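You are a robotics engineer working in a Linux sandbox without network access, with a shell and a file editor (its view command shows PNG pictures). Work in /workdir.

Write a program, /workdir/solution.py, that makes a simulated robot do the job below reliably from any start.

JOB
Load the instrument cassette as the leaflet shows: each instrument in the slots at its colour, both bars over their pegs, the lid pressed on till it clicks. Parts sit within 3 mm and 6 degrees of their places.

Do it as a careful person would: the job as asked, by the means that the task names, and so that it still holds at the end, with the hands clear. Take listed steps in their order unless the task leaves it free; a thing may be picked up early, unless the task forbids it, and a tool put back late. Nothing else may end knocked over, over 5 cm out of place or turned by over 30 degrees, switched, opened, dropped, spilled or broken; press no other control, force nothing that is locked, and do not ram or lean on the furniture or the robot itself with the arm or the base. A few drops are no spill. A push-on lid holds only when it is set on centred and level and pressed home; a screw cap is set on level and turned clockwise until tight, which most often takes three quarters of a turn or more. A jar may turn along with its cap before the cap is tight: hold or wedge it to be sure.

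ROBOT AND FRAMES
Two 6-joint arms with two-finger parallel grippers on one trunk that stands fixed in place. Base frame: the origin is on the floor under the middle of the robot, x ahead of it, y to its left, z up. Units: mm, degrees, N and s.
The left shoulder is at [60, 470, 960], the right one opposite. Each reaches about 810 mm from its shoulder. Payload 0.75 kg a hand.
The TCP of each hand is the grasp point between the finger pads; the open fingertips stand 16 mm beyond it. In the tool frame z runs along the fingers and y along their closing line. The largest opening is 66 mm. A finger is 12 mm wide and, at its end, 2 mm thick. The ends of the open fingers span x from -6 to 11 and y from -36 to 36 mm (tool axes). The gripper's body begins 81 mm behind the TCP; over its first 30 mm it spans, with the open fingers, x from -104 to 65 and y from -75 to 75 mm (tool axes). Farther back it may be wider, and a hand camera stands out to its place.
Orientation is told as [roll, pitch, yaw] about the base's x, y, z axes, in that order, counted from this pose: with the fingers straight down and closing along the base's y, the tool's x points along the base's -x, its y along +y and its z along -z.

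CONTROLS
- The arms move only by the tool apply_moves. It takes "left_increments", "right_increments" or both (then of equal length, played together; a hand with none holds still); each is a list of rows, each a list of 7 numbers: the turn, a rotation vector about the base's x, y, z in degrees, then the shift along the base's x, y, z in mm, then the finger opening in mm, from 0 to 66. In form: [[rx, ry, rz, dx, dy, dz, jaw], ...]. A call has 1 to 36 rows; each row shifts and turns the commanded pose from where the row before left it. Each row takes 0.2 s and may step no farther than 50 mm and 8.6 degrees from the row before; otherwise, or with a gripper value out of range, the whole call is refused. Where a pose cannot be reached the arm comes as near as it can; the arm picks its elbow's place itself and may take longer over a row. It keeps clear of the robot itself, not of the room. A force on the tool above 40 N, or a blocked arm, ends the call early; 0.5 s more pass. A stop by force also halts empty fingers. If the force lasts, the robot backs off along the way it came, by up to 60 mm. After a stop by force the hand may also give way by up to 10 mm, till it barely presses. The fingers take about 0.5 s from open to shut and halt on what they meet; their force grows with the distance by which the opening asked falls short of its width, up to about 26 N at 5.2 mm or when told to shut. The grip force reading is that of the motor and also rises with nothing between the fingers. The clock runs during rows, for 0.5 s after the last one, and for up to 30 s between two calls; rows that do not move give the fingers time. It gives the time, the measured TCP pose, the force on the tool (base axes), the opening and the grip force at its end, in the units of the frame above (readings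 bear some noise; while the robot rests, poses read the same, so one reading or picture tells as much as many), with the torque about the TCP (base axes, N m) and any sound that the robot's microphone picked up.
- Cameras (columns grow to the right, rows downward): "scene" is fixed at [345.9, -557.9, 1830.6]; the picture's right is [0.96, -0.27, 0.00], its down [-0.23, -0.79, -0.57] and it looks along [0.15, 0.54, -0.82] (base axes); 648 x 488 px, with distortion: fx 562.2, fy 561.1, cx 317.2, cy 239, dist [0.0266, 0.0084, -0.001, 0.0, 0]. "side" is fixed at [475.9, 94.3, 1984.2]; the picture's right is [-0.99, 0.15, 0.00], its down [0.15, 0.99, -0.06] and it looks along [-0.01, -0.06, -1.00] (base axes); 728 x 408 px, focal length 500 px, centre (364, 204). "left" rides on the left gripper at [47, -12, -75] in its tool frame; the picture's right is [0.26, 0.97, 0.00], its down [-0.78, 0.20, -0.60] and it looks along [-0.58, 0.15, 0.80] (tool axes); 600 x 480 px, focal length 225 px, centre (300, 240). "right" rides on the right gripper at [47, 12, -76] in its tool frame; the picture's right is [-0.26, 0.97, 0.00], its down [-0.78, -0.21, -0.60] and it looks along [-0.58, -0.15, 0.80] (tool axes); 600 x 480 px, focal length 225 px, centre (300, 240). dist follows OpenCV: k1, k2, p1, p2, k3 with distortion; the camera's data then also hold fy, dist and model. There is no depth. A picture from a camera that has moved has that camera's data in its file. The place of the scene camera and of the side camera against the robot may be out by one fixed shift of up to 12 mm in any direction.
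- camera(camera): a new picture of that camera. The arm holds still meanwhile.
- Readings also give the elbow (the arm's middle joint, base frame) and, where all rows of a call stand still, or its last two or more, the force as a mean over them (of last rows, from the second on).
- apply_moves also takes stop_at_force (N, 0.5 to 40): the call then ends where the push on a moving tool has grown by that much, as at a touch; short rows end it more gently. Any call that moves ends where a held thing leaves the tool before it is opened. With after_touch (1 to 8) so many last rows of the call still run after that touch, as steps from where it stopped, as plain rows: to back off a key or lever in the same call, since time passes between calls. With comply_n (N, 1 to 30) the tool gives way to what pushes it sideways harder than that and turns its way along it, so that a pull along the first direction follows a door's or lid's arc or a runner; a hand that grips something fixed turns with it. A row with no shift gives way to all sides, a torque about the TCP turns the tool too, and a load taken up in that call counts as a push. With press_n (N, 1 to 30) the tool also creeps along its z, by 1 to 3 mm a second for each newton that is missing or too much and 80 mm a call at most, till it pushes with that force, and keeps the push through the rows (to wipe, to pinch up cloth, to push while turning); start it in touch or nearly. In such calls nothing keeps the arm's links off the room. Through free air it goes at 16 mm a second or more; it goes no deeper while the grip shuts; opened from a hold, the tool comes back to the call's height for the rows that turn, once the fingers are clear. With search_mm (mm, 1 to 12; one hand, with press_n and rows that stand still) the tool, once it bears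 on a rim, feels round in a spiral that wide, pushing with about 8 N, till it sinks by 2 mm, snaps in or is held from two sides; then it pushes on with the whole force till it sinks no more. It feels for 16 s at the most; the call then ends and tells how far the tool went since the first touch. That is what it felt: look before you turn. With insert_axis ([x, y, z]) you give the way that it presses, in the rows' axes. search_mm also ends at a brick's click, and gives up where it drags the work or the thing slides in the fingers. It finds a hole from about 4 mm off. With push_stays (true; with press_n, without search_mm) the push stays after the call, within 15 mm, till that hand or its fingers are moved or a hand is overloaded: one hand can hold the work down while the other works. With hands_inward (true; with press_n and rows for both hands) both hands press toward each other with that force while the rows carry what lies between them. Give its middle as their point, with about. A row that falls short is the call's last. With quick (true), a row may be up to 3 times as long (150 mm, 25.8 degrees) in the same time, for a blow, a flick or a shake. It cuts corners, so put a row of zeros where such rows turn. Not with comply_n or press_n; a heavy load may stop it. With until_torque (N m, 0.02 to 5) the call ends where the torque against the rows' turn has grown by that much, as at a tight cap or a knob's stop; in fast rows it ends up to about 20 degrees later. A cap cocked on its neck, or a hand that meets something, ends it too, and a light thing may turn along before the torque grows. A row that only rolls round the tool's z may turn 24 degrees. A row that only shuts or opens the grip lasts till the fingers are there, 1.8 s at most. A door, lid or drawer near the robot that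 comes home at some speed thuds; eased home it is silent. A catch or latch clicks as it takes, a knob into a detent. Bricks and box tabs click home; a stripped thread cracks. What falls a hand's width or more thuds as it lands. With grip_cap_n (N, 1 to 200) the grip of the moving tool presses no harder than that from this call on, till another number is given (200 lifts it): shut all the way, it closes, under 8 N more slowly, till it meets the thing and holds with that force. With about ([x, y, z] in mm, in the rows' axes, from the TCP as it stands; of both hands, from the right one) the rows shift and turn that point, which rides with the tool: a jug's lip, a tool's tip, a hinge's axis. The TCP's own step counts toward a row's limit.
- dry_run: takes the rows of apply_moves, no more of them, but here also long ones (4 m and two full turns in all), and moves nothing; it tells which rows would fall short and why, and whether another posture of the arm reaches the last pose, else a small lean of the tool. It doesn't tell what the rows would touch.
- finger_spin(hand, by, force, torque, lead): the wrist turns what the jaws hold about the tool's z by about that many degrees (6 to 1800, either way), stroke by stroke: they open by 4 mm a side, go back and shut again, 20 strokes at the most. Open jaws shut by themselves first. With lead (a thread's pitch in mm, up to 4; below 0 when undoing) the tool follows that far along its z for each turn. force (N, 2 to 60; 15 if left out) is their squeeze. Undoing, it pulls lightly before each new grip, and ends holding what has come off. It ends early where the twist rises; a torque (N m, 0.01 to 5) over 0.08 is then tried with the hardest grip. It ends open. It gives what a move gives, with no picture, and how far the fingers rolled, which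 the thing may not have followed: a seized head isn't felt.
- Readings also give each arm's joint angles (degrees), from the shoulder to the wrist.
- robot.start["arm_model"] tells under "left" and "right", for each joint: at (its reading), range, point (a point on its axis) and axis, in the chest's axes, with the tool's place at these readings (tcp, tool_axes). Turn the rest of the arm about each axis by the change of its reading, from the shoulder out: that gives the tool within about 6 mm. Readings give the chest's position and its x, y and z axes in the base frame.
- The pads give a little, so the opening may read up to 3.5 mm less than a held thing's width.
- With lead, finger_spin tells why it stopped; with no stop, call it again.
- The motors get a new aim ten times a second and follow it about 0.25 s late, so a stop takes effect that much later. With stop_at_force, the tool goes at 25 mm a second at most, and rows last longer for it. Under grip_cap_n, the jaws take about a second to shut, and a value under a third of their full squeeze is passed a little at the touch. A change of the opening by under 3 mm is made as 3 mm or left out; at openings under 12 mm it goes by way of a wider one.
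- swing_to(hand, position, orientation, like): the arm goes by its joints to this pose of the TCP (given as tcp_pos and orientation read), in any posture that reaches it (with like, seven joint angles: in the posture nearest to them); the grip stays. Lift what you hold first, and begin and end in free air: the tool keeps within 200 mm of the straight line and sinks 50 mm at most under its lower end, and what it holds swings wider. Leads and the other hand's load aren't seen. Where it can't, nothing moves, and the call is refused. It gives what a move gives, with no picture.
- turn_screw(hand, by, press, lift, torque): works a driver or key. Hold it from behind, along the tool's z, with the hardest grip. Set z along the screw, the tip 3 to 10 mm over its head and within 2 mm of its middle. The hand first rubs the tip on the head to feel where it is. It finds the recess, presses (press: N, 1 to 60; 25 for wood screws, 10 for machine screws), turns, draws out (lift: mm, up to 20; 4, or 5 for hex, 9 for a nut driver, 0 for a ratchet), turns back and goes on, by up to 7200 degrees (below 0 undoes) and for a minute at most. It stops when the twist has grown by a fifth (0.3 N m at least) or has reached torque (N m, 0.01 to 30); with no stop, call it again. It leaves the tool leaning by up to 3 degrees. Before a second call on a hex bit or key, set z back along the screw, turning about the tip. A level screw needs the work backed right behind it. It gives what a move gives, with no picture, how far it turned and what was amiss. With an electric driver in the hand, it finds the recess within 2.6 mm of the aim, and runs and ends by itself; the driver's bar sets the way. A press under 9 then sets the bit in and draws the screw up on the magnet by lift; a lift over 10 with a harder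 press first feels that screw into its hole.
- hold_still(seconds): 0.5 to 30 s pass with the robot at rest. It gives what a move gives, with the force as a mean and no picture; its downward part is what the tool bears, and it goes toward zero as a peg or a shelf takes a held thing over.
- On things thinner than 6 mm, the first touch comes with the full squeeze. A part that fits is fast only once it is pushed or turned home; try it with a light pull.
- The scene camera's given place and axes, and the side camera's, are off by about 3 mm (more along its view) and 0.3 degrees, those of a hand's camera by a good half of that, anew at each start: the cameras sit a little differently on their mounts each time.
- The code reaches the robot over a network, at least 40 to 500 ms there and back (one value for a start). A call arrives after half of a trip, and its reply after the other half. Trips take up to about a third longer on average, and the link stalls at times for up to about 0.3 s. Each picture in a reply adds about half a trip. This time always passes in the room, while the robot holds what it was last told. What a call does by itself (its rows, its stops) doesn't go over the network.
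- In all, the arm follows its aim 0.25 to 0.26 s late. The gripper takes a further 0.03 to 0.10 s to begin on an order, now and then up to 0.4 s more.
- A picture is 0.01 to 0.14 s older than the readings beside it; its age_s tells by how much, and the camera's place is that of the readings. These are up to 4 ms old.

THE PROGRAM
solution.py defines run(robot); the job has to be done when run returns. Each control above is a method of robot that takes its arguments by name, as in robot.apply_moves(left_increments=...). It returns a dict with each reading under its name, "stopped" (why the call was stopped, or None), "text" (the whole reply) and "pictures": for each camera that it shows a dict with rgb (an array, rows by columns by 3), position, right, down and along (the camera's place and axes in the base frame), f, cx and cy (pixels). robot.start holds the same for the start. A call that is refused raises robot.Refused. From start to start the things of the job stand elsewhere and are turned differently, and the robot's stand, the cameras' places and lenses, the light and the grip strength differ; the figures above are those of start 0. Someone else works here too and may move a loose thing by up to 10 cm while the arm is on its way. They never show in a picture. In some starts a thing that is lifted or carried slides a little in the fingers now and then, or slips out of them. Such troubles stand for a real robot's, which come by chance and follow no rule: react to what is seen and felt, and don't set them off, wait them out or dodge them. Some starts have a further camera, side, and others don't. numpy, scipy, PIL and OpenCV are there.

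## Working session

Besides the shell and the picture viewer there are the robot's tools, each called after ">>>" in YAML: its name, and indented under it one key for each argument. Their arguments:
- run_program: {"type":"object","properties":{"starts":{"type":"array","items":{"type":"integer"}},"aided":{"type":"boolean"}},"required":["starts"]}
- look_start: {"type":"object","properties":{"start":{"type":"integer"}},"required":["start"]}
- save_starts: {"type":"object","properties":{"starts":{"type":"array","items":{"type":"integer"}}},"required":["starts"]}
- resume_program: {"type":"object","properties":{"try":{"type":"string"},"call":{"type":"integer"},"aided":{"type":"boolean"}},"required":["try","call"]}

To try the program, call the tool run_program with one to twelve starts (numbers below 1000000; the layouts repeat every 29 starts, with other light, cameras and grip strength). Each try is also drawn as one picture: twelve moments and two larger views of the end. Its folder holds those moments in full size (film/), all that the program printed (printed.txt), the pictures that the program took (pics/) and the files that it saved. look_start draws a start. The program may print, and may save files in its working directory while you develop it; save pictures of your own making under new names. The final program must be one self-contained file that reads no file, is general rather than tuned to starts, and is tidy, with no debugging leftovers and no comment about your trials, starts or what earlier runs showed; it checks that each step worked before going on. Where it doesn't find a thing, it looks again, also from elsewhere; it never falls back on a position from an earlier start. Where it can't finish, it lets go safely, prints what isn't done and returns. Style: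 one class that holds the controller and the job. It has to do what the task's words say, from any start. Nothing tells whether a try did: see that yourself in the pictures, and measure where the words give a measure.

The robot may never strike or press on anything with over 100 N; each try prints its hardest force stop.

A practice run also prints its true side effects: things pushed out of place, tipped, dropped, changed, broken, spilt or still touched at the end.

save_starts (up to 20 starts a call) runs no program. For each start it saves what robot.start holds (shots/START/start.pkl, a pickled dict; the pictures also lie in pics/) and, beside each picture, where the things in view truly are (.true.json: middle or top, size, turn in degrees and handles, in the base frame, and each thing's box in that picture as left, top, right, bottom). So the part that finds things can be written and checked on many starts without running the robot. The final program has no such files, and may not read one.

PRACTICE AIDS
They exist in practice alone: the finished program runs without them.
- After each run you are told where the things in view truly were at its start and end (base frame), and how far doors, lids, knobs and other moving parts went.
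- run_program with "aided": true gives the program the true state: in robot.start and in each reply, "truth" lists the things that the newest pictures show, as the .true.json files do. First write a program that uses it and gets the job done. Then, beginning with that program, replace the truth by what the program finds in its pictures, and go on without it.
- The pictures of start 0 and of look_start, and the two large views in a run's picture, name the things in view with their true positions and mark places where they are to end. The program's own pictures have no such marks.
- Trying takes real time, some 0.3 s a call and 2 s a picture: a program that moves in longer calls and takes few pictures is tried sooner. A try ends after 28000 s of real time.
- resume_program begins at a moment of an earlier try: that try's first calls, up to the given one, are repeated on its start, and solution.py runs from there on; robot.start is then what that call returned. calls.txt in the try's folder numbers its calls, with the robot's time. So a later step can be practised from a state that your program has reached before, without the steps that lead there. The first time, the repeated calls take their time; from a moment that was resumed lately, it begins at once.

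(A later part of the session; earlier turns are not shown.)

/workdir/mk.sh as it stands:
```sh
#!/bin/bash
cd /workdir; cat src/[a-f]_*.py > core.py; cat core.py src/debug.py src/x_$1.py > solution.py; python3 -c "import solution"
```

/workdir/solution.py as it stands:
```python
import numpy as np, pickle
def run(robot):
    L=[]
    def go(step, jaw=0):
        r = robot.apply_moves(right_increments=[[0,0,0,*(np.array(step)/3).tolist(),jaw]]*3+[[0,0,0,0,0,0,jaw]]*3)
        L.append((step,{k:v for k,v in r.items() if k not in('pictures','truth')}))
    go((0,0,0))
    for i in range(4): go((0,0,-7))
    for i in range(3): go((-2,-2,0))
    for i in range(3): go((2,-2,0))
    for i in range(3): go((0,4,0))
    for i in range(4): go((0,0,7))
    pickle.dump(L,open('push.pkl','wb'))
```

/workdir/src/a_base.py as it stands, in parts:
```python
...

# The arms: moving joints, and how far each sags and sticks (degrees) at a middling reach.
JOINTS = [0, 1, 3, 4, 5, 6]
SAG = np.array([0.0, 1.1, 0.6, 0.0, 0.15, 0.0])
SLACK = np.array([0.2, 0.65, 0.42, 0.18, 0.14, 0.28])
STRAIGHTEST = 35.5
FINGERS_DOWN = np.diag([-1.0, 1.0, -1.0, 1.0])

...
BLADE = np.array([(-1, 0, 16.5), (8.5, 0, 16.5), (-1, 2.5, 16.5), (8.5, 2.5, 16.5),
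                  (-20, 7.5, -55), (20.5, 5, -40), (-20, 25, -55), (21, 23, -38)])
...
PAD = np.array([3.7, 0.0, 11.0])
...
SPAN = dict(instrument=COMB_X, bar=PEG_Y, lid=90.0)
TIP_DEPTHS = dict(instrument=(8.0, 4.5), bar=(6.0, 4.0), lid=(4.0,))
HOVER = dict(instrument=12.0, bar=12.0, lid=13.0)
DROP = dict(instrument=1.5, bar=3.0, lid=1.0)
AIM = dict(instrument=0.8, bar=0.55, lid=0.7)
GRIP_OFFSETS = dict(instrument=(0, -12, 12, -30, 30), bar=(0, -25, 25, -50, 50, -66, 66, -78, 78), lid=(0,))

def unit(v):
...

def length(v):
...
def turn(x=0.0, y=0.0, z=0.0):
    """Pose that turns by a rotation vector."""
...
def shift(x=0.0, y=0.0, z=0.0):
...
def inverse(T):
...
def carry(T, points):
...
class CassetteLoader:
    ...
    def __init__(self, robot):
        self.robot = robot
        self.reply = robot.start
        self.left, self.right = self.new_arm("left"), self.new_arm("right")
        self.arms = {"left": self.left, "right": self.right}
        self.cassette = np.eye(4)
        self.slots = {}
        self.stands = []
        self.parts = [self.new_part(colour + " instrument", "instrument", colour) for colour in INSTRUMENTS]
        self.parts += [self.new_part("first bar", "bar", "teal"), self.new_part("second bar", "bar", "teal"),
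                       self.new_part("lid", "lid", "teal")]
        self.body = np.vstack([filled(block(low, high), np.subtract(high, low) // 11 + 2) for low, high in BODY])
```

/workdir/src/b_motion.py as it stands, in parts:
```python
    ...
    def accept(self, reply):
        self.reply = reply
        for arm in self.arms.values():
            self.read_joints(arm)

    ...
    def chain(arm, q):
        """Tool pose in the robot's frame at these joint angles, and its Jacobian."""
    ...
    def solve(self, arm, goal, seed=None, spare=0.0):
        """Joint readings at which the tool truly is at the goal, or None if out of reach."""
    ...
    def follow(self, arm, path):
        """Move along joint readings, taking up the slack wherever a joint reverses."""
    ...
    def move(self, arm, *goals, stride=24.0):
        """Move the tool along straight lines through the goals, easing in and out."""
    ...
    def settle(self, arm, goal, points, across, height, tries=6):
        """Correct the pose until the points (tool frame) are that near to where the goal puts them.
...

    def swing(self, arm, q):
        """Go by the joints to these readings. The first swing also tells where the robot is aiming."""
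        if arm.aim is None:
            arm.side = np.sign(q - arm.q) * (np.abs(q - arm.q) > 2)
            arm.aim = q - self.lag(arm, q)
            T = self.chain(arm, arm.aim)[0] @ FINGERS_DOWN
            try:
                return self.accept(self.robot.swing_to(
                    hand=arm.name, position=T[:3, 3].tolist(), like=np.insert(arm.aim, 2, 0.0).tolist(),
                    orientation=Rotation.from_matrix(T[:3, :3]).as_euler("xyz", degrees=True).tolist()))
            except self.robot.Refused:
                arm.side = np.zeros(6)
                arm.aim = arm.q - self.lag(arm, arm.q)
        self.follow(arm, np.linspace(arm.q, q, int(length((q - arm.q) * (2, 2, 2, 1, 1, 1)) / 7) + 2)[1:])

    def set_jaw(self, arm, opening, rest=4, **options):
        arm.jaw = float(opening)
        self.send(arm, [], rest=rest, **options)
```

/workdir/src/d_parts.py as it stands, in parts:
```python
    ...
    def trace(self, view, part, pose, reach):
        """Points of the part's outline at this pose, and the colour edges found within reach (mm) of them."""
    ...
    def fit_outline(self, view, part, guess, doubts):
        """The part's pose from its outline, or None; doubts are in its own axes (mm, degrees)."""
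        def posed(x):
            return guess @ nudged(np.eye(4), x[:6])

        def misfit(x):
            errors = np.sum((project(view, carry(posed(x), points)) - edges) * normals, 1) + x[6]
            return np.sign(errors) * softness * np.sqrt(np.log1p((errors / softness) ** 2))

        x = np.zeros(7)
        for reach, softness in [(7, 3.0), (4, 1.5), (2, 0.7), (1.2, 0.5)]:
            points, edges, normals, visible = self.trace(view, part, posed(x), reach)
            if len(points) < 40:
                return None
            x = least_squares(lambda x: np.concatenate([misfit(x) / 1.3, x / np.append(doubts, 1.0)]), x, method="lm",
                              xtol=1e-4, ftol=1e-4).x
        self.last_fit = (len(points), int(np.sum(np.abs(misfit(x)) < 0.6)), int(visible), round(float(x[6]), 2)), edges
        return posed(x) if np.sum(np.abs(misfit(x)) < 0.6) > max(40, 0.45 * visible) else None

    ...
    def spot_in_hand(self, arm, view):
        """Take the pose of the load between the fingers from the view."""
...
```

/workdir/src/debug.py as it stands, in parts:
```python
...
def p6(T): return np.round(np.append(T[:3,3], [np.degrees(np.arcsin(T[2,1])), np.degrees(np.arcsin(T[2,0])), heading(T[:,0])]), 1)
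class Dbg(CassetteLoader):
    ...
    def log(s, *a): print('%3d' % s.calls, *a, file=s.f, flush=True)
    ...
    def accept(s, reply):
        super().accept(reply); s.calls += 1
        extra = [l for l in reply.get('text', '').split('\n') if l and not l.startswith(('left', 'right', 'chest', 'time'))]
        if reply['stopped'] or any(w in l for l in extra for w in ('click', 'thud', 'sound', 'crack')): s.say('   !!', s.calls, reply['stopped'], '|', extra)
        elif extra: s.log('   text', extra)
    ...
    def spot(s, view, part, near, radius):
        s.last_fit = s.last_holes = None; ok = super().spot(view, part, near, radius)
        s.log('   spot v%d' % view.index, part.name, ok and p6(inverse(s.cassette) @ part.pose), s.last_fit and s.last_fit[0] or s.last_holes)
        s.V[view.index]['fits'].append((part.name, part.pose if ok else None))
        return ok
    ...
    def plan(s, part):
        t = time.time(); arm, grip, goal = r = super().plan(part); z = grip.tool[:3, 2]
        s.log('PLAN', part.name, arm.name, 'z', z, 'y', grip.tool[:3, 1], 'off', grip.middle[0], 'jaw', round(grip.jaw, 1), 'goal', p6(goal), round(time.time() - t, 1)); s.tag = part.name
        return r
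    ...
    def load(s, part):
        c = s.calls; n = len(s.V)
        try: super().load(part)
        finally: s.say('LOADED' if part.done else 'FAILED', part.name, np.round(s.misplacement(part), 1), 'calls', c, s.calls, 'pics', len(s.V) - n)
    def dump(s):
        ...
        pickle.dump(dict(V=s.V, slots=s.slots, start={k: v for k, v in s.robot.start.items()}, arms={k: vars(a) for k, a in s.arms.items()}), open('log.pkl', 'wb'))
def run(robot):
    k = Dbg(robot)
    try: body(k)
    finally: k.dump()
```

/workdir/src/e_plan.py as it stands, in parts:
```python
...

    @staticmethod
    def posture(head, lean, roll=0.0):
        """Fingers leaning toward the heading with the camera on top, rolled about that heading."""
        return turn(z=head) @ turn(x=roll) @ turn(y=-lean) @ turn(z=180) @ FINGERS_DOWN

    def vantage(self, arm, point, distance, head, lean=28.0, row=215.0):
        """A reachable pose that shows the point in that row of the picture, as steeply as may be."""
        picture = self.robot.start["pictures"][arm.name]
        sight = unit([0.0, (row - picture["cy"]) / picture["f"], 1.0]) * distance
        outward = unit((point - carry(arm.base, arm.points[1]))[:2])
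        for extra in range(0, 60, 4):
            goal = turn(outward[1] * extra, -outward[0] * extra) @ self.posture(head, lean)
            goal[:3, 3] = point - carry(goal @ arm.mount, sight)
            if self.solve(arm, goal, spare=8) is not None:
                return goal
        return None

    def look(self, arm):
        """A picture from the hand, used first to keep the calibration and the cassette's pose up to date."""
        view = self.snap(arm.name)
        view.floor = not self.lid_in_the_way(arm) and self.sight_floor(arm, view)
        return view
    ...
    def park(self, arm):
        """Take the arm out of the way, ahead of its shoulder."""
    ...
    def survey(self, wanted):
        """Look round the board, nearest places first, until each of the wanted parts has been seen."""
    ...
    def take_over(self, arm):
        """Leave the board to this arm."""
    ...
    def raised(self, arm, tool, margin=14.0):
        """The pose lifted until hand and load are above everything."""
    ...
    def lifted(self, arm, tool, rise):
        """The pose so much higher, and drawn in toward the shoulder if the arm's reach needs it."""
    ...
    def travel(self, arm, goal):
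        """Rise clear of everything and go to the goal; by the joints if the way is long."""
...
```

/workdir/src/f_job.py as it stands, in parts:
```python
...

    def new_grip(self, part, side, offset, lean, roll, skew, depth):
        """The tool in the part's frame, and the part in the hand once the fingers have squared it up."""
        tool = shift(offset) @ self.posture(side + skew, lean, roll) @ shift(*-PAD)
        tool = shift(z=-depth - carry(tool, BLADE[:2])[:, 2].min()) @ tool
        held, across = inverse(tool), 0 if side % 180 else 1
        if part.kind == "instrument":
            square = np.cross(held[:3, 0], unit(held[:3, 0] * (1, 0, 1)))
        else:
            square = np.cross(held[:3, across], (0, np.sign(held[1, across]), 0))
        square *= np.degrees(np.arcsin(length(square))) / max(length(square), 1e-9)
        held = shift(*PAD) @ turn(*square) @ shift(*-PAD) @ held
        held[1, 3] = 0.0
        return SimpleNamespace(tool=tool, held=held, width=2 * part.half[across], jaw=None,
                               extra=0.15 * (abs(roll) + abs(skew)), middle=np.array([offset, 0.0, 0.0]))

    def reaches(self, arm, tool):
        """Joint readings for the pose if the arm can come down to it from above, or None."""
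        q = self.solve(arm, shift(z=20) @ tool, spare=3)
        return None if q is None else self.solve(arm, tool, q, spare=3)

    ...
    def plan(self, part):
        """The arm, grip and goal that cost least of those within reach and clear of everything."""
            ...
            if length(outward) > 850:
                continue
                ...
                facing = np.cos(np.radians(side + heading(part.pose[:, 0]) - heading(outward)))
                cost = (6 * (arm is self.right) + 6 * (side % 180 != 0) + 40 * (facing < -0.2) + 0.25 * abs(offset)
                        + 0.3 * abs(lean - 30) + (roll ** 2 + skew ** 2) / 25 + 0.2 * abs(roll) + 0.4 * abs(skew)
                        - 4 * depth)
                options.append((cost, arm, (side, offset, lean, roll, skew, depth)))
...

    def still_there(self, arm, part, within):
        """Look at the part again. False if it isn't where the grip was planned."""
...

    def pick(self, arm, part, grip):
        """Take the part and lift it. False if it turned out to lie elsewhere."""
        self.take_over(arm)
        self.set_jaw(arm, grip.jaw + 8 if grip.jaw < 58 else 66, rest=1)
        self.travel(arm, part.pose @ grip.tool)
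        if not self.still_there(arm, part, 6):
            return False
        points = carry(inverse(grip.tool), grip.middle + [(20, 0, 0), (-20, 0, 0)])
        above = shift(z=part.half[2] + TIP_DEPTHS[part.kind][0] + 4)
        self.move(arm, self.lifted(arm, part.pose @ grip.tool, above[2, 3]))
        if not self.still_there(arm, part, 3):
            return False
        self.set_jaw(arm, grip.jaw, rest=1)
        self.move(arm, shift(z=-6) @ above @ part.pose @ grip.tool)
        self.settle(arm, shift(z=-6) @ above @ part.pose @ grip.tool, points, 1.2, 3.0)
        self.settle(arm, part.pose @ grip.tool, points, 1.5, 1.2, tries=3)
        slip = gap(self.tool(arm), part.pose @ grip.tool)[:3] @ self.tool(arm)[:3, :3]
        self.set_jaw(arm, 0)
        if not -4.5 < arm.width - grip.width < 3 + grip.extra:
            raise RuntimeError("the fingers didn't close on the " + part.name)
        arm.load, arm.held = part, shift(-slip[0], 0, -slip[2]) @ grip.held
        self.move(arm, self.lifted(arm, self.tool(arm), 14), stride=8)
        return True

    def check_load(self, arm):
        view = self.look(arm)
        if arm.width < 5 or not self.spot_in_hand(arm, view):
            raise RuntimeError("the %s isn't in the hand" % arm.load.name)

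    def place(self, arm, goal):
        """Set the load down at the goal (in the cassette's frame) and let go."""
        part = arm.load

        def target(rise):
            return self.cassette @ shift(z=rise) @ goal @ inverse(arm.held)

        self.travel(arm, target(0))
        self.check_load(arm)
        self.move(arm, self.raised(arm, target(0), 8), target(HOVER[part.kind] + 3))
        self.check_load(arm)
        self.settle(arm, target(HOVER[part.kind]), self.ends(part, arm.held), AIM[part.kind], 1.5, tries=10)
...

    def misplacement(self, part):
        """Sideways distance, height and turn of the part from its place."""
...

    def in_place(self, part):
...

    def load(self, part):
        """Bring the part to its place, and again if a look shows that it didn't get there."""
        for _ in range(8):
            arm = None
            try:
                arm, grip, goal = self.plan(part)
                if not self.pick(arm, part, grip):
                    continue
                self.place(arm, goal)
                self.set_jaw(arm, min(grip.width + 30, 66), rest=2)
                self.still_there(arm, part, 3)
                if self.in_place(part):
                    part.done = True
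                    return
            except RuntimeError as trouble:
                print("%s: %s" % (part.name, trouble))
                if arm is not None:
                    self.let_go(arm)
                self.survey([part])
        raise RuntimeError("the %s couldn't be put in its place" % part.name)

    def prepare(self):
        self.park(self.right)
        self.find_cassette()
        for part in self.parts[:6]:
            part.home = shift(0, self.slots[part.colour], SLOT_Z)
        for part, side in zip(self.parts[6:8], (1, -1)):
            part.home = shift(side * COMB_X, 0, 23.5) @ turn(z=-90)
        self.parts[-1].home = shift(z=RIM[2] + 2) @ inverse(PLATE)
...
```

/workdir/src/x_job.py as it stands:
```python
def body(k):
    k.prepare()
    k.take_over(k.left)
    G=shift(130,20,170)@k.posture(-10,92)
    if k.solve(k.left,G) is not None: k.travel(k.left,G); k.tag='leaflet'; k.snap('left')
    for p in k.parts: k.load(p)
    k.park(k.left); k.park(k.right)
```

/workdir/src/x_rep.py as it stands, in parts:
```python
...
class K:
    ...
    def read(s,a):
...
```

```bash
cd /workdir && cp -r src src_v1 && python3 - <<'EOF'
import re
def sub(path, old, new, count=1):
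    s = open(path).read()
    assert s.count(old) >= 1, (path, old)
    open(path, 'w').write(s.replace(old, new, count))

A, B, C, D, E, F = ['src/' + n for n in ('a_base.py', 'b_motion.py', 'c_vision.py', 'd_parts.py', 'e_plan.py', 'f_job.py')]
sub(A, '''# The arms: moving joints, and how far each sags and sticks (degrees) at a middling reach.
''', '''# The arms: moving joints, how far each sags and sticks (degrees) at a middling reach, and how stiff
# it is (N mm per square degree).
''')
sub(A, '''STRAIGHTEST = 35.5
''', '''STIFFNESS = np.array([60.0, 60.0, 42.0, 15.0, 14.0, 8.0])
STRAIGHTEST = 35.5
''')
sub(A, 'HOVER = dict(instrument=12.0, bar=12.0, lid=13.0)\nDROP = dict(instrument=1.5, bar=3.0, lid=1.0)',
       'HOVER = dict(instrument=12.0, bar=12.5, lid=16.0)\nDROP = dict(instrument=0.5, bar=2.0, lid=2.0)')
sub(A, 'GRIP_OFFSETS = dict(instrument=(0, -12, 12, -30, 30), bar=(0, -25, 25, -50, 50, -66, 66, -78, 78), lid=(0,))',
       'GRIP_OFFSETS = dict(instrument=(0, -12, 12, -30, 30), bar=(20, 0, -25, 45, -50, -66, -78), lid=(0,))')
sub(A, '''        self.stands = []
''', '''        self.stands = []
        self.clicked = False
''')

sub(B, '''        self.reply = reply
        for arm''', '''        self.reply = reply
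        self.clicked |= any(word in str(reply.get("heard")) for word in ("snap", "click"))
        for arm''')
sub(B, '''    def swing(self, arm, q):''', '''    def above(self, arm, goal, rise):
        """The pose from which the shoulder alone lowers the tool by so much onto the goal."""
        q = self.solve(arm, goal, arm.q)
        if q is None:
            raise RuntimeError("a pose is out of the %s arm's reach" % arm.name)
        q[1] += rise / self.chain(arm, q)[1][2, 1]
        return arm.base @ self.chain(arm, q + arm.offsets)[0]

    def lower(self, arm, goal, points):
        """Lower the points (tool frame) to the goal by the shoulder alone. Returns the height that is left."""
        def left():
            return np.mean(carry(self.tool(arm), points)[:, 2] - carry(goal, points)[:, 2])

        bias = arm.bias
        for _ in range(3):
            height = left()
            if height < 1.0:
                break
            step = np.eye(6)[1] * -height / self.chain(arm, arm.q)[1][2, 1]
            self.follow(arm, np.linspace(arm.q, arm.q + step, int(height / 2.5) + 2)[1:])
            if left() > max(height - 0.7, 2.5):
                break
        arm.bias = bias
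        return left()

    def press(self, arm):
        """Push straight down, harder and harder, till there is a click; then ease off."""
        rest, give = arm.aim, -self.chain(arm, arm.q)[1][2] / STIFFNESS
        for force in range(6, 60, 3):
            clicked = self.clicked
            self.send(arm, np.linspace(arm.aim, rest + give * force, 3)[1:])
            if clicked or length(self.reply[arm.name + "_wrist_force"]) > 34:
                break
        self.send(arm, np.linspace(arm.aim, rest, 7)[1:])

    def swing(self, arm, q):''')

sub(D, '''        x = np.zeros(7)
        for reach, softness in [(7, 3.0), (4, 1.5), (2, 0.7), (1.2, 0.5)]:
            points, edges, normals, visible = self.trace(view, part, posed(x), reach)
            if len(points) < 40:
                return None
            x = least_squares(lambda x: np.concatenate([misfit(x) / 1.3, x / np.append(doubts, 1.0)]), x, method="lm",
                              xtol=1e-4, ftol=1e-4).x
''', '''        x, doubts = np.zeros(7), np.append(doubts, 1.0)
        for reach, softness in [(7, 3.0), (4, 1.5), (2, 0.7), (1.6, 0.7), (1.2, 0.5)]:
            points, edges, normals, visible = self.trace(view, part, posed(x), reach)
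            if len(points) < 40:
                return None
            x = least_squares(lambda x: np.concatenate([misfit(x) / 1.3, x / doubts]), x, method="lm",
                              xtol=1e-4, ftol=1e-4).x
            if reach == 2:
                self.free_fit = x.copy()
                doubts[3:5] = np.where(np.abs(x[3:5]) < (5, 2), 0.02, doubts[3:5])
''')
sub(D, '''        """The part's pose from its outline, or None; doubts are in its own axes (mm, degrees)."""''',
'''        """The part's pose from its outline, or None; doubts are in its own axes (mm, degrees).

        An outline tells little about a tilt, so the guess's tilt is kept unless it is clearly wrong.
        """''')

s = open(F).read()
a, b = s.index('    def new_grip'), s.index('    def reaches')
s = s[:a] + '''    @staticmethod
    def squared(part, held, across):
        """The part's pose in the hand once the fingers have closed on it along its axis across."""
        if part.kind == "instrument":
            square = np.cross(held[:3, 0], unit(held[:3, 0] * (1, 0, 1)))
        else:
            square = np.cross(held[:3, across], (0, np.sign(held[1, across]), 0))
        square *= np.degrees(np.arcsin(length(square))) / max(length(square), 1e-9)
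        held = shift(*PAD) @ turn(*square) @ shift(*-PAD) @ held
        held[1, 3] = 0.0
        return held

    def new_grip(self, part, side, offset, lean, roll, skew, depth):
        """The tool in the part's frame, and the part in the hand."""
        tool = turn(z=side) @ shift(offset) @ self.posture(skew, lean, roll) @ shift(*-PAD)
        tool = shift(z=-depth - carry(tool, BLADE[:2])[:, 2].min()) @ tool
        across = 0 if side % 180 else 1
        return SimpleNamespace(tool=tool, held=self.squared(part, inverse(tool), across), across=across,
                               width=2 * part.half[across], jaw=None, extra=0.15 * (abs(roll) + abs(skew)))

''' + s[b:]
s = s.replace('''+ 40 * (facing < -0.2) + 0.25 * abs(offset)
                        + 0.3 * abs(lean - 30) + (roll ** 2 + skew ** 2) / 25 + 0.2 * abs(roll) + 0.4 * abs(skew)
                        - 4 * depth)''', '''+ 40 * (facing < -0.2)
                        + 0.25 * abs(offset - GRIP_OFFSETS[part.kind][0]) + 0.3 * abs(lean - 30)
                        + (roll ** 2 + skew ** 2) / 25 + 0.2 * abs(roll) + 0.4 * abs(skew) - 4 * depth)''')
a, b = s.index('    def pick'), s.index('    def misplacement')
s = s[:a] + '''    def pick(self, arm, part, grip):
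        """Take the part and lift it. False if it turned out to lie elsewhere."""
        self.take_over(arm)
        self.set_jaw(arm, min(grip.jaw + 8, 66), rest=1)
        self.travel(arm, part.pose @ grip.tool)
        if not self.still_there(arm, part, 6):
            return False
        rise = part.half[2] + TIP_DEPTHS[part.kind][0] + 4
        self.move(arm, self.above(arm, part.pose @ grip.tool, rise))
        if not self.still_there(arm, part, 3):
            return False
        self.set_jaw(arm, grip.jaw, rest=1)
        points = PAD + np.outer((20, -20), inverse(grip.tool)[:3, 0])
        self.settle(arm, self.above(arm, part.pose @ grip.tool, rise), points, 1.0, 3.0)
        if self.lower(arm, part.pose @ grip.tool, points) > 4:
            raise RuntimeError("the fingers didn't get down beside the " + part.name)
        self.set_jaw(arm, 0)
        if not -4.5 < arm.width - grip.width < 3 + grip.extra:
            raise RuntimeError("the fingers didn't close on the " + part.name)
        arm.load, arm.held = part, self.squared(part, inverse(self.tool(arm)) @ part.pose, grip.across)
        self.move(arm, self.lifted(arm, self.tool(arm), 14), stride=8)
        return True

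    def check_load(self, arm):
        view = self.look(arm)
        if arm.width < 5 or not self.spot_in_hand(arm, view):
            raise RuntimeError("the %s isn't in the hand" % arm.load.name)

    def insert(self, arm, goal):
        """Lower the load to the goal (in the cassette's frame); where it lands on something, try again."""
        kind = arm.load.kind

        def target(rise=0.0, along=0.0):
            return self.cassette @ shift(z=rise) @ goal @ shift(along) @ inverse(arm.held)

        self.travel(arm, target())
        self.check_load(arm)
        self.move(arm, self.raised(arm, target(), 8))
        for along in (0, 0, 1.7, -1.7, 3, -3, 0.8, -0.8) if kind == "bar" else (0, 0):
            self.move(arm, self.above(arm, target(0, along), HOVER[kind] + 2))
            self.check_load(arm)
            ends = carry(arm.held, [(SPAN[kind], 0, 0), (-SPAN[kind], 0, 0)])
            self.settle(arm, self.above(arm, target(0, along), HOVER[kind]), ends, AIM[kind], 2.5, tries=10)
            if self.lower(arm, target(DROP[kind], along), ends) < 3.5:
                return
        raise RuntimeError("the %s didn't go down into its place" % arm.load.name)

    def let_go(self, arm):
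        """Open the fingers just enough, and rise."""
        if arm.load is not None:
            arm.load.pose, arm.load = self.tool(arm) @ arm.held, None
        self.set_jaw(arm, min(max(arm.width + 7, arm.jaw), 66))
        clear = self.above(arm, self.tool(arm), 15)
        self.move(arm, clear, self.raised(arm, clear), stride=14)

    def recover(self, arm):
        """Free the hand after a mishap; what it still holds is first set back where it lay."""
        if arm.load is not None and arm.width > 5:
            goal = shift(z=1) @ arm.load.pose @ inverse(arm.held)
            self.travel(arm, goal)
            self.move(arm, self.above(arm, goal, 15))
            self.lower(arm, goal, [PAD])
        self.let_go(arm)

''' + s[b:]
a, b = s.index('    @staticmethod\n    def ends'), s.index('    def still_there')
s = s[:a] + s[b:]
a, b = s.index('    def load'), s.index('    def prepare')
s = s[:a] + '''    def load(self, part):
        """Bring the part to its place, and again if a look shows that it didn't get there."""
        for _ in range(8):
            arm = None
            try:
                arm, grip, goal = self.plan(part)
                if not self.pick(arm, part, grip):
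                    continue
                self.insert(arm, goal)
                if part.kind == "lid" and length((goal - part.home)[:3, 3]) < 1:
                    self.clicked = False
                    self.press(arm)
                    if not self.clicked:
                        raise RuntimeError("no click was heard")
                self.let_go(arm)
                self.set_jaw(arm, min(grip.width + 30, 66), rest=2)
                self.still_there(arm, part, 3)
                if self.in_place(part):
                    part.done = True
                    return
            except RuntimeError as trouble:
                print("%s: %s" % (part.name, trouble))
                if arm is not None:
                    self.recover(arm)
                self.survey([part])
        raise RuntimeError("the %s couldn't be put in its place" % part.name)

''' + s[b:]
open(F, 'w').write(s)

G = 'src/debug.py'
sub(G, "'off', grip.middle[0]", "'off', round(carry(grip.tool, PAD)[0], 1)")
sub(G, "('click', 'thud', 'sound', 'crack')", "('heard',)")
sub(G, "s.last_fit and s.last_fit[0] or s.last_holes)\n        s.V[view.index]['fits'].append((part.name", "s.last_fit and (s.last_fit[0], s.free_fit[3:5]) or s.last_holes)\n        s.V[view.index]['fits'].append((part.name")
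sub(G, "s.last_fit and s.last_fit[0] or s.last_holes)\n        s.V[view.index]['fits'].append((arm.load", "s.last_fit and (s.last_fit[0], s.free_fit[:5]) or s.last_holes)\n        s.V[view.index]['fits'].append((arm.load")
sub(G, "    def set_jaw(", '''    def lower(s, arm, goal, points):
        c = s.calls; r = super().lower(arm, goal, points)
        s.log('   lower', round(r, 1), s.calls - c, (carry(s.tool(arm), points) - carry(goal, points)).ravel().round(1), 'F', s.reply.get(arm.name + '_wrist_force'))
        return r
    def send(s, arm, aims, rest=2, **o):
        super().send(arm, aims, rest, **o)
        if s.pressing: s.log('    push', s.reply.get(arm.name + '_wrist_force'), s.reply.get(arm.name + '_moment'), p6(inverse(s.cassette) @ s.tool(arm) @ arm.held), s.reply.get('heard'))
    pressing = False
    def press(s, arm):
        s.pressing = True
        try: super().press(arm)
        finally: s.pressing = False
    def checkpoint(s):
        pickle.dump({k: v for k, v in vars(s).items() if k not in ('robot', 'f', 'V', 'reply', 'truth', 'last_fit')}, open('ck_%d.pkl' % s.calls, 'wb'))
    def set_jaw(''')
sub(G, "        c = s.calls; n = len(s.V)\n", "        c = s.calls; n = len(s.V); s.checkpoint()\n")
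sub(G, '''def run(robot):
    k = Dbg(robot)
''', '''class Resumed:
    def __init__(s, robot, start): s._r = robot; s.start = start
    def __getattr__(s, n): return getattr(s._r, n)
RESUME = None
def run(robot):
    if RESUME:
        folder = '/workdir/runs/' + RESUME[0]
        k = Dbg(Resumed(robot, pickle.load(open(folder + '/log.pkl', 'rb'))['start']))
        vars(k).update(pickle.load(open(folder + '/ck_%d.pkl' % RESUME[1], 'rb')))
    else: k = Dbg(robot)
''')
open('src/x_job.py', 'w').write('''def body(k):
    if not RESUME: k.prepare()
    for p in k.parts:
        if not p.done: k.load(p)
    k.park(k.left); k.park(k.right)
''')
EOF
./mk.sh job && cat t3.py | head -70
```

```text
import sys,os,json; os.chdir('/workdir/v'); sys.path.insert(0,'/workdir')
from solution import *
import solution,mock,glob
solution.print=lambda *a,**k:None
REST=dict(zip([c+' instrument' for c in 'green purple blue orange yellow red'.split()],[shift(0,126+31*j,11.5) for j in range(6)]))
REST.update({'first bar':shift(145,193,7.5)@turn(z=-90),'second bar':shift(145,-7,7.5)@turn(z=-90)})
def spot(s,v,p,near,r):
    if p.pose is None: p.pose=REST[p.name]
    return True
def set_jaw(s,a,o,rest=4,**k):
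    CassetteLoader.set_jaw(s,a,o if o else s.w,rest,**k)
pl=Dbg.plan
def plan(s,p):
    r=pl(s,p); s.w=r[1].width-1; g=r[1]; y=g.tool[:3,1]; z=g.tool[:3,2]
    s.out.append('%s:%s l%.0f r%.0f s%.0f o%.0f j%.0f%s'%(p.name[:3],r[0].name[0],np.degrees(np.arccos(-z[2])),np.degrees(np.arcsin(y[2])),wrapped(heading(y),90),g.middle[0],g.jaw,'' if length((r[2]-p.home)[:2,3])<1 else ' STAGE%s'%p6(r[2])[[1,5]])); return r
for n in map(int,sys.argv[1:]):
    TT={t['name']:t for f in glob.glob(f'../shots/{n}/pics/000_*.true.json') for t in json.load(open(f))['things']}; T=TT.get('instrument cassette',dict(centre=[548,113],yaw=-89)); W=shift(*T['centre'][:2],913.5)@turn(z=T['yaw']+90)
    l=TT['cassette lid']; REST['lid']=inverse(W)@shift(*l['centre'][:2],913.5+14.5)@turn(z=l['yaw'])
    Dbg.find_tags=lambda s,v:(W,'orange purple yellow green red blue'.split()); Dbg.sight_floor=lambda s,a,v:a.sightings.append(0); Dbg.dump=lambda s:print(n,' | '.join(x for x in s.out if 'l30 r0 s0 o0' not in x.replace('-0','0')))
    Dbg.spot=spot; Dbg.spot_in_hand=lambda *a:True; Dbg.set_jaw=set_jaw; Dbg.plan=plan; Dbg.out=[]; Dbg.say=Dbg.log; Dbg.new_view=lambda *a:SimpleNamespace(pose=0)
    try: run(mock.Mock(n))
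    except Exception as e: print("   EXC",repr(e))
```

```bash
cd /workdir && sed -i "s/g.middle\[0\]/carry(g.tool,PAD)[0]*np.sign(z[0] if abs(z[0])>abs(z[1]) else 1)/; s/Dbg.out=\[\];/Dbg.out=[]; Dbg.checkpoint=lambda s:0; Dbg.press=lambda s,a:setattr(s,'clicked',True);/" t3.py && time python3 t3.py 2 0 3 23 24 8
```

```text
2 fir:l l30 r-0 s-0 o20 j26 | sec:l l38 r-13 s-0 o0 j28
0 ora:l l36 r6 s-0 o0 j24 | pur:l l36 r-0 s-0 o0 j23 | fir:l l36 r-0 s-0 o20 j26 | sec:l l41 r-6 s8 o-50 j28 | lid:l l31 r-6 s-0 o0 j28
3 fir:l l41 r-6 s8 o20 j28 | sec:l l43 r-13 s8 o-66 j29 | lid:r l45 r-0 s0 o-0 j27
23 ora:l l36 r-0 s-0 o0 j23 | fir:l l46 r-13 s8 o20 j29 | sec:l l46 r-13 s16 o-78 j26 STAGE[ 42.4 -45. ] | sec:l l30 r-0 s-0 o20 j26 | lid:r l45 r-0 s0 o-0 j27 STAGE[ -41.6 -145.9] | lid:l l41 r-6 s16 o0 j61
24 ora:l l36 r6 s-0 o0 j24 | pur:l l36 r-0 s-0 o0 j23 | fir:l l46 r-13 s8 o0 j29 | sec:r l48 r20 s0 o-66 j29 | lid:r l41 r-0 s0 o-0 j27
8 ora:l l36 r-0 s-0 o0 j23 | fir:l l41 r-0 s-0 o20 j26 | sec:l l41 r-0 s8 o20 j27 | lid:r l36 r-0 s-0 o0 j62 STAGE[-34.  -66.9]
real	0m19.981s
user	0m20.071s
sys	0m0.056s
```

>>> run_program:
  starts: [2,5,0]
  aided: true

```text
start 2: the program ran to its end; ended at 476 s after 263 calls; force stops 0; side effects: none; picture: runs/018_start2/film.png
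truly, at the start (base frame, mm): blue mirror middle [445.0, 231.0, 925.0], turned -93.0 degrees; red explorer middle [435.0, 324.0, 925.0], turned -93.0 degrees; green scaler middle [428.0, 169.0, 925.0], turned -93.0 degrees; yellow excavator middle [433.0, 293.0, 925.0], turned -93.0 degrees; purple plugger middle [429.0, 200.0, 925.0], turned -93.0 degrees; orange burnisher middle [432.0, 262.0, 925.0], turned -93.0 degrees; retaining bar middle [576.0, 229.0, 921.0], turned -93.0 degrees; retaining bar middle [566.0, 29.0, 921.0], turned -93.0 degrees; cassette lid middle [431.0, -179.0, 922.0], turned -93.0 degrees; instrument cassette middle [422.0, 43.0, 927.0], turned -93.0 degrees; instrument board middle [461.0, 29.0, 914.0], turned -93.0 degrees
truly, at the end (base frame, mm): blue mirror middle [440.0, 105.0, 926.0], turned -93.0 degrees; red explorer middle [425.0, 81.0, 926.0], turned -93.0 degrees; green scaler middle [422.0, 56.0, 926.0], turned -93.0 degrees; yellow excavator middle [419.0, 31.0, 926.0], turned -93.0 degrees; purple plugger middle [420.0, 6.0, 926.0], turned -93.0 degrees; orange burnisher middle [417.0, -19.0, 926.0], turned -93.0 degrees; retaining bar middle [455.0, 42.0, 936.0], turned -93.0 degrees; retaining bar middle [387.0, 44.0, 936.0], turned -93.0 degrees; cassette lid middle [422.0, 43.0, 953.0], turned -93.0 degrees; folded scrub top middle [690.0, -460.0, 929.0], turned -91.0 degrees; folded scrub top middle [696.0, -456.0, 909.0], turned -94.0 degrees; rumpled scrub top middle [701.0, 500.0, 944.0], its own corners (two of the hem, then the upper outer ends) [[705.0, 406.0, 903.0], [682.0, 512.0, 902.0], [826.0, 414.0, 912.0], [638.0, 434.0, 901.0]], the middle of its top edge [738.0, 609.0, 905.0], 12% lying open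; instrument cassette middle [422.0, 43.0, 927.0], turned -93.0 degrees
LOADED green instrument [ 0.1 -1.4  0. ] calls 42 66 pics 5
LOADED red instrument [ 1.5 -1.1  0. ] calls 66 88 pics 5
LOADED blue instrument [ 0.3 -1.6  0.2] calls 88 111 pics 5
LOADED orange instrument [ 1.3 -1.5  0. ] calls 111 133 pics 5
LOADED purple instrument [ 0.3 -1.1  0.1] calls 133 154 pics 5
LOADED yellow instrument [ 1.9 -1.4  0. ] calls 154 176 pics 5
LOADED first bar [0.4 0.3 0.1] calls 176 208 pics 5
LOADED second bar [0.5 0.4 0.2] calls 208 230 pics 5
   !! 255 None | ['heard: snap']
LOADED lid [0.1 1.5 0. ] calls 230 261 pics 5

start 5: the program ran to its end; ended at 598 s after 342 calls; force stops 0; side effects: none; picture: runs/018_start5/film.png
truly, at the start (base frame, mm): blue mirror middle [432.0, 302.0, 925.0], turned -78.0 degrees; red explorer middle [398.0, 390.0, 925.0], turned -78.0 degrees; green scaler middle [431.0, 239.0, 925.0], turned -78.0 degrees; yellow excavator middle [405.0, 360.0, 925.0], turned -78.0 degrees; purple plugger middle [425.0, 269.0, 925.0], turned -78.0 degrees; orange burnisher middle [411.0, 329.0, 925.0], turned -78.0 degrees; retaining bar middle [559.0, 334.0, 921.0], turned -78.0 degrees; retaining bar middle [602.0, 139.0, 921.0], turned -78.0 degrees; cassette lid middle [526.0, -97.0, 922.0], turned -78.0 degrees; instrument cassette middle [459.0, 115.0, 927.0], turned -78.0 degrees; instrument board middle [500.0, 112.0, 914.0], turned -78.0 degrees; rumpled scrub top middle [609.0, 629.0, 944.0], its own corners (two of the hem, then the upper outer ends) [[637.0, 539.0, 903.0], [588.0, 635.0, 902.0], [752.0, 578.0, 912.0], [566.0, 549.0, 901.0]], the middle of its top edge [617.0, 744.0, 905.0], 12% lying open
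truly, at the end (base frame, mm): blue mirror middle [459.0, 180.0, 926.0], turned -78.0 degrees; red explorer middle [450.0, 152.0, 926.0], turned -78.0 degrees; green scaler middle [455.0, 128.0, 926.0], turned -78.0 degrees; yellow excavator middle [461.0, 104.0, 926.0], turned -78.0 degrees; purple plugger middle [466.0, 79.0, 926.0], turned -77.0 degrees; orange burnisher middle [472.0, 55.0, 926.0], turned -78.0 degrees; retaining bar middle [491.0, 124.0, 936.0], turned -77.0 degrees; retaining bar middle [425.0, 109.0, 936.0], turned -77.0 degrees; cassette lid middle [459.0, 116.0, 953.0], turned -77.0 degrees; rumpled scrub top middle [609.0, 629.0, 944.0], its own corners (two of the hem, then the upper outer ends) [[637.0, 539.0, 903.0], [588.0, 635.0, 902.0], [752.0, 578.0, 912.0], [566.0, 549.0, 901.0]], the middle of its top edge [617.0, 744.0, 905.0], 12% lying open; instrument cassette middle [459.0, 116.0, 927.0], turned -78.0 degrees; instrument board middle [500.0, 112.0, 914.0], turned -78.0 degrees
LOADED green instrument [ 1.3 -1.7  0. ] calls 46 90 pics 10
LOADED red instrument [ 0.7 -1.8  0.2] calls 90 132 pics 10
LOADED blue instrument [ 0.3 -1.5  0. ] calls 132 153 pics 5
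LOADED orange instrument [ 0.3 -1.4  0.1] calls 153 183 pics 5
LOADED purple instrument [ 0.9 -1.5  0.1] calls 183 203 pics 5
LOADED yellow instrument [ 0.4 -1.8  0.1] calls 203 230 pics 5
LOADED first bar [0.5 0.3 0.3] calls 230 263 pics 5
LOADED second bar [0.2 0.3 0. ] calls 263 285 pics 5
   !! 334 None | ['heard: snap']
LOADED lid [0.6 1.6 0.5] calls 285 340 pics 10

start 0: the program ran to its end; ended at 761 s after 364 calls; force stops 0; side effects: none; picture: runs/018_start0/film.png
truly, at the start (base frame, mm): blue mirror middle [486.0, 236.0, 925.0], turned -86.0 degrees; red explorer middle [465.0, 327.0, 925.0], turned -86.0 degrees; green scaler middle [475.0, 173.0, 925.0], turned -86.0 degrees; yellow excavator middle [467.0, 297.0, 925.0], turned -86.0 degrees; purple plugger middle [473.0, 204.0, 925.0], turned -86.0 degrees; orange burnisher middle [469.0, 266.0, 925.0], turned -86.0 degrees; retaining bar middle [616.0, 249.0, 921.0], turned -86.0 degrees; retaining bar middle [629.0, 49.0, 921.0], turned -86.0 degrees; cassette lid middle [471.0, -205.0, 920.0], turned -83.0 degrees; instrument cassette middle [484.0, 46.0, 927.0], turned -86.0 degrees; instrument board middle [524.0, 37.0, 914.0], turned -86.0 degrees
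truly, at the end (base frame, mm): blue mirror middle [493.0, 110.0, 926.0], turned -86.0 degrees; red explorer middle [480.0, 84.0, 926.0], turned -86.0 degrees; green scaler middle [481.0, 59.0, 926.0], turned -86.0 degrees; yellow excavator middle [482.0, 34.0, 926.0], turned -86.0 degrees; purple plugger middle [484.0, 9.0, 926.0], turned -86.0 degrees; orange burnisher middle [489.0, -16.0, 926.0], turned -86.0 degrees; retaining bar middle [517.0, 48.0, 936.0], turned -86.0 degrees; retaining bar middle [449.0, 44.0, 936.0], turned -86.0 degrees; cassette lid middle [483.0, 47.0, 953.0], turned -86.0 degrees; rumpled scrub top middle [709.0, 532.0, 944.0], its own corners (two of the hem, then the upper outer ends) [[724.0, 439.0, 903.0], [690.0, 541.0, 902.0], [843.0, 460.0, 912.0], [654.0, 459.0, 901.0]], the middle of its top edge [734.0, 645.0, 905.0], 12% lying open
LOADED green instrument [ 1.2 -2.6  0.1] calls 44 74 pics 5
LOADED red instrument [ 0.4 -1.7  0. ] calls 74 100 pics 5
LOADED blue instrument [ 0.9 -2.1  0. ] calls 100 121 pics 5
orange instrument: the orange instrument didn't go down into its place
LOADED orange instrument [ 2.1 -2.6  0.2] calls 121 171 pics 11
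LOADED purple instrument [ 1.4 -1.9  0.2] calls 171 200 pics 5
LOADED yellow instrument [ 1.8 -2.5  0.1] calls 200 240 pics 10
LOADED first bar [0.5 0.5 0. ] calls 240 267 pics 5
LOADED second bar [0.3 3.8 0.1] calls 267 301 pics 5
   !! 356 None | ['heard: snap']
LOADED lid [0.4 1.7 0.4] calls 301 362 pics 10
```

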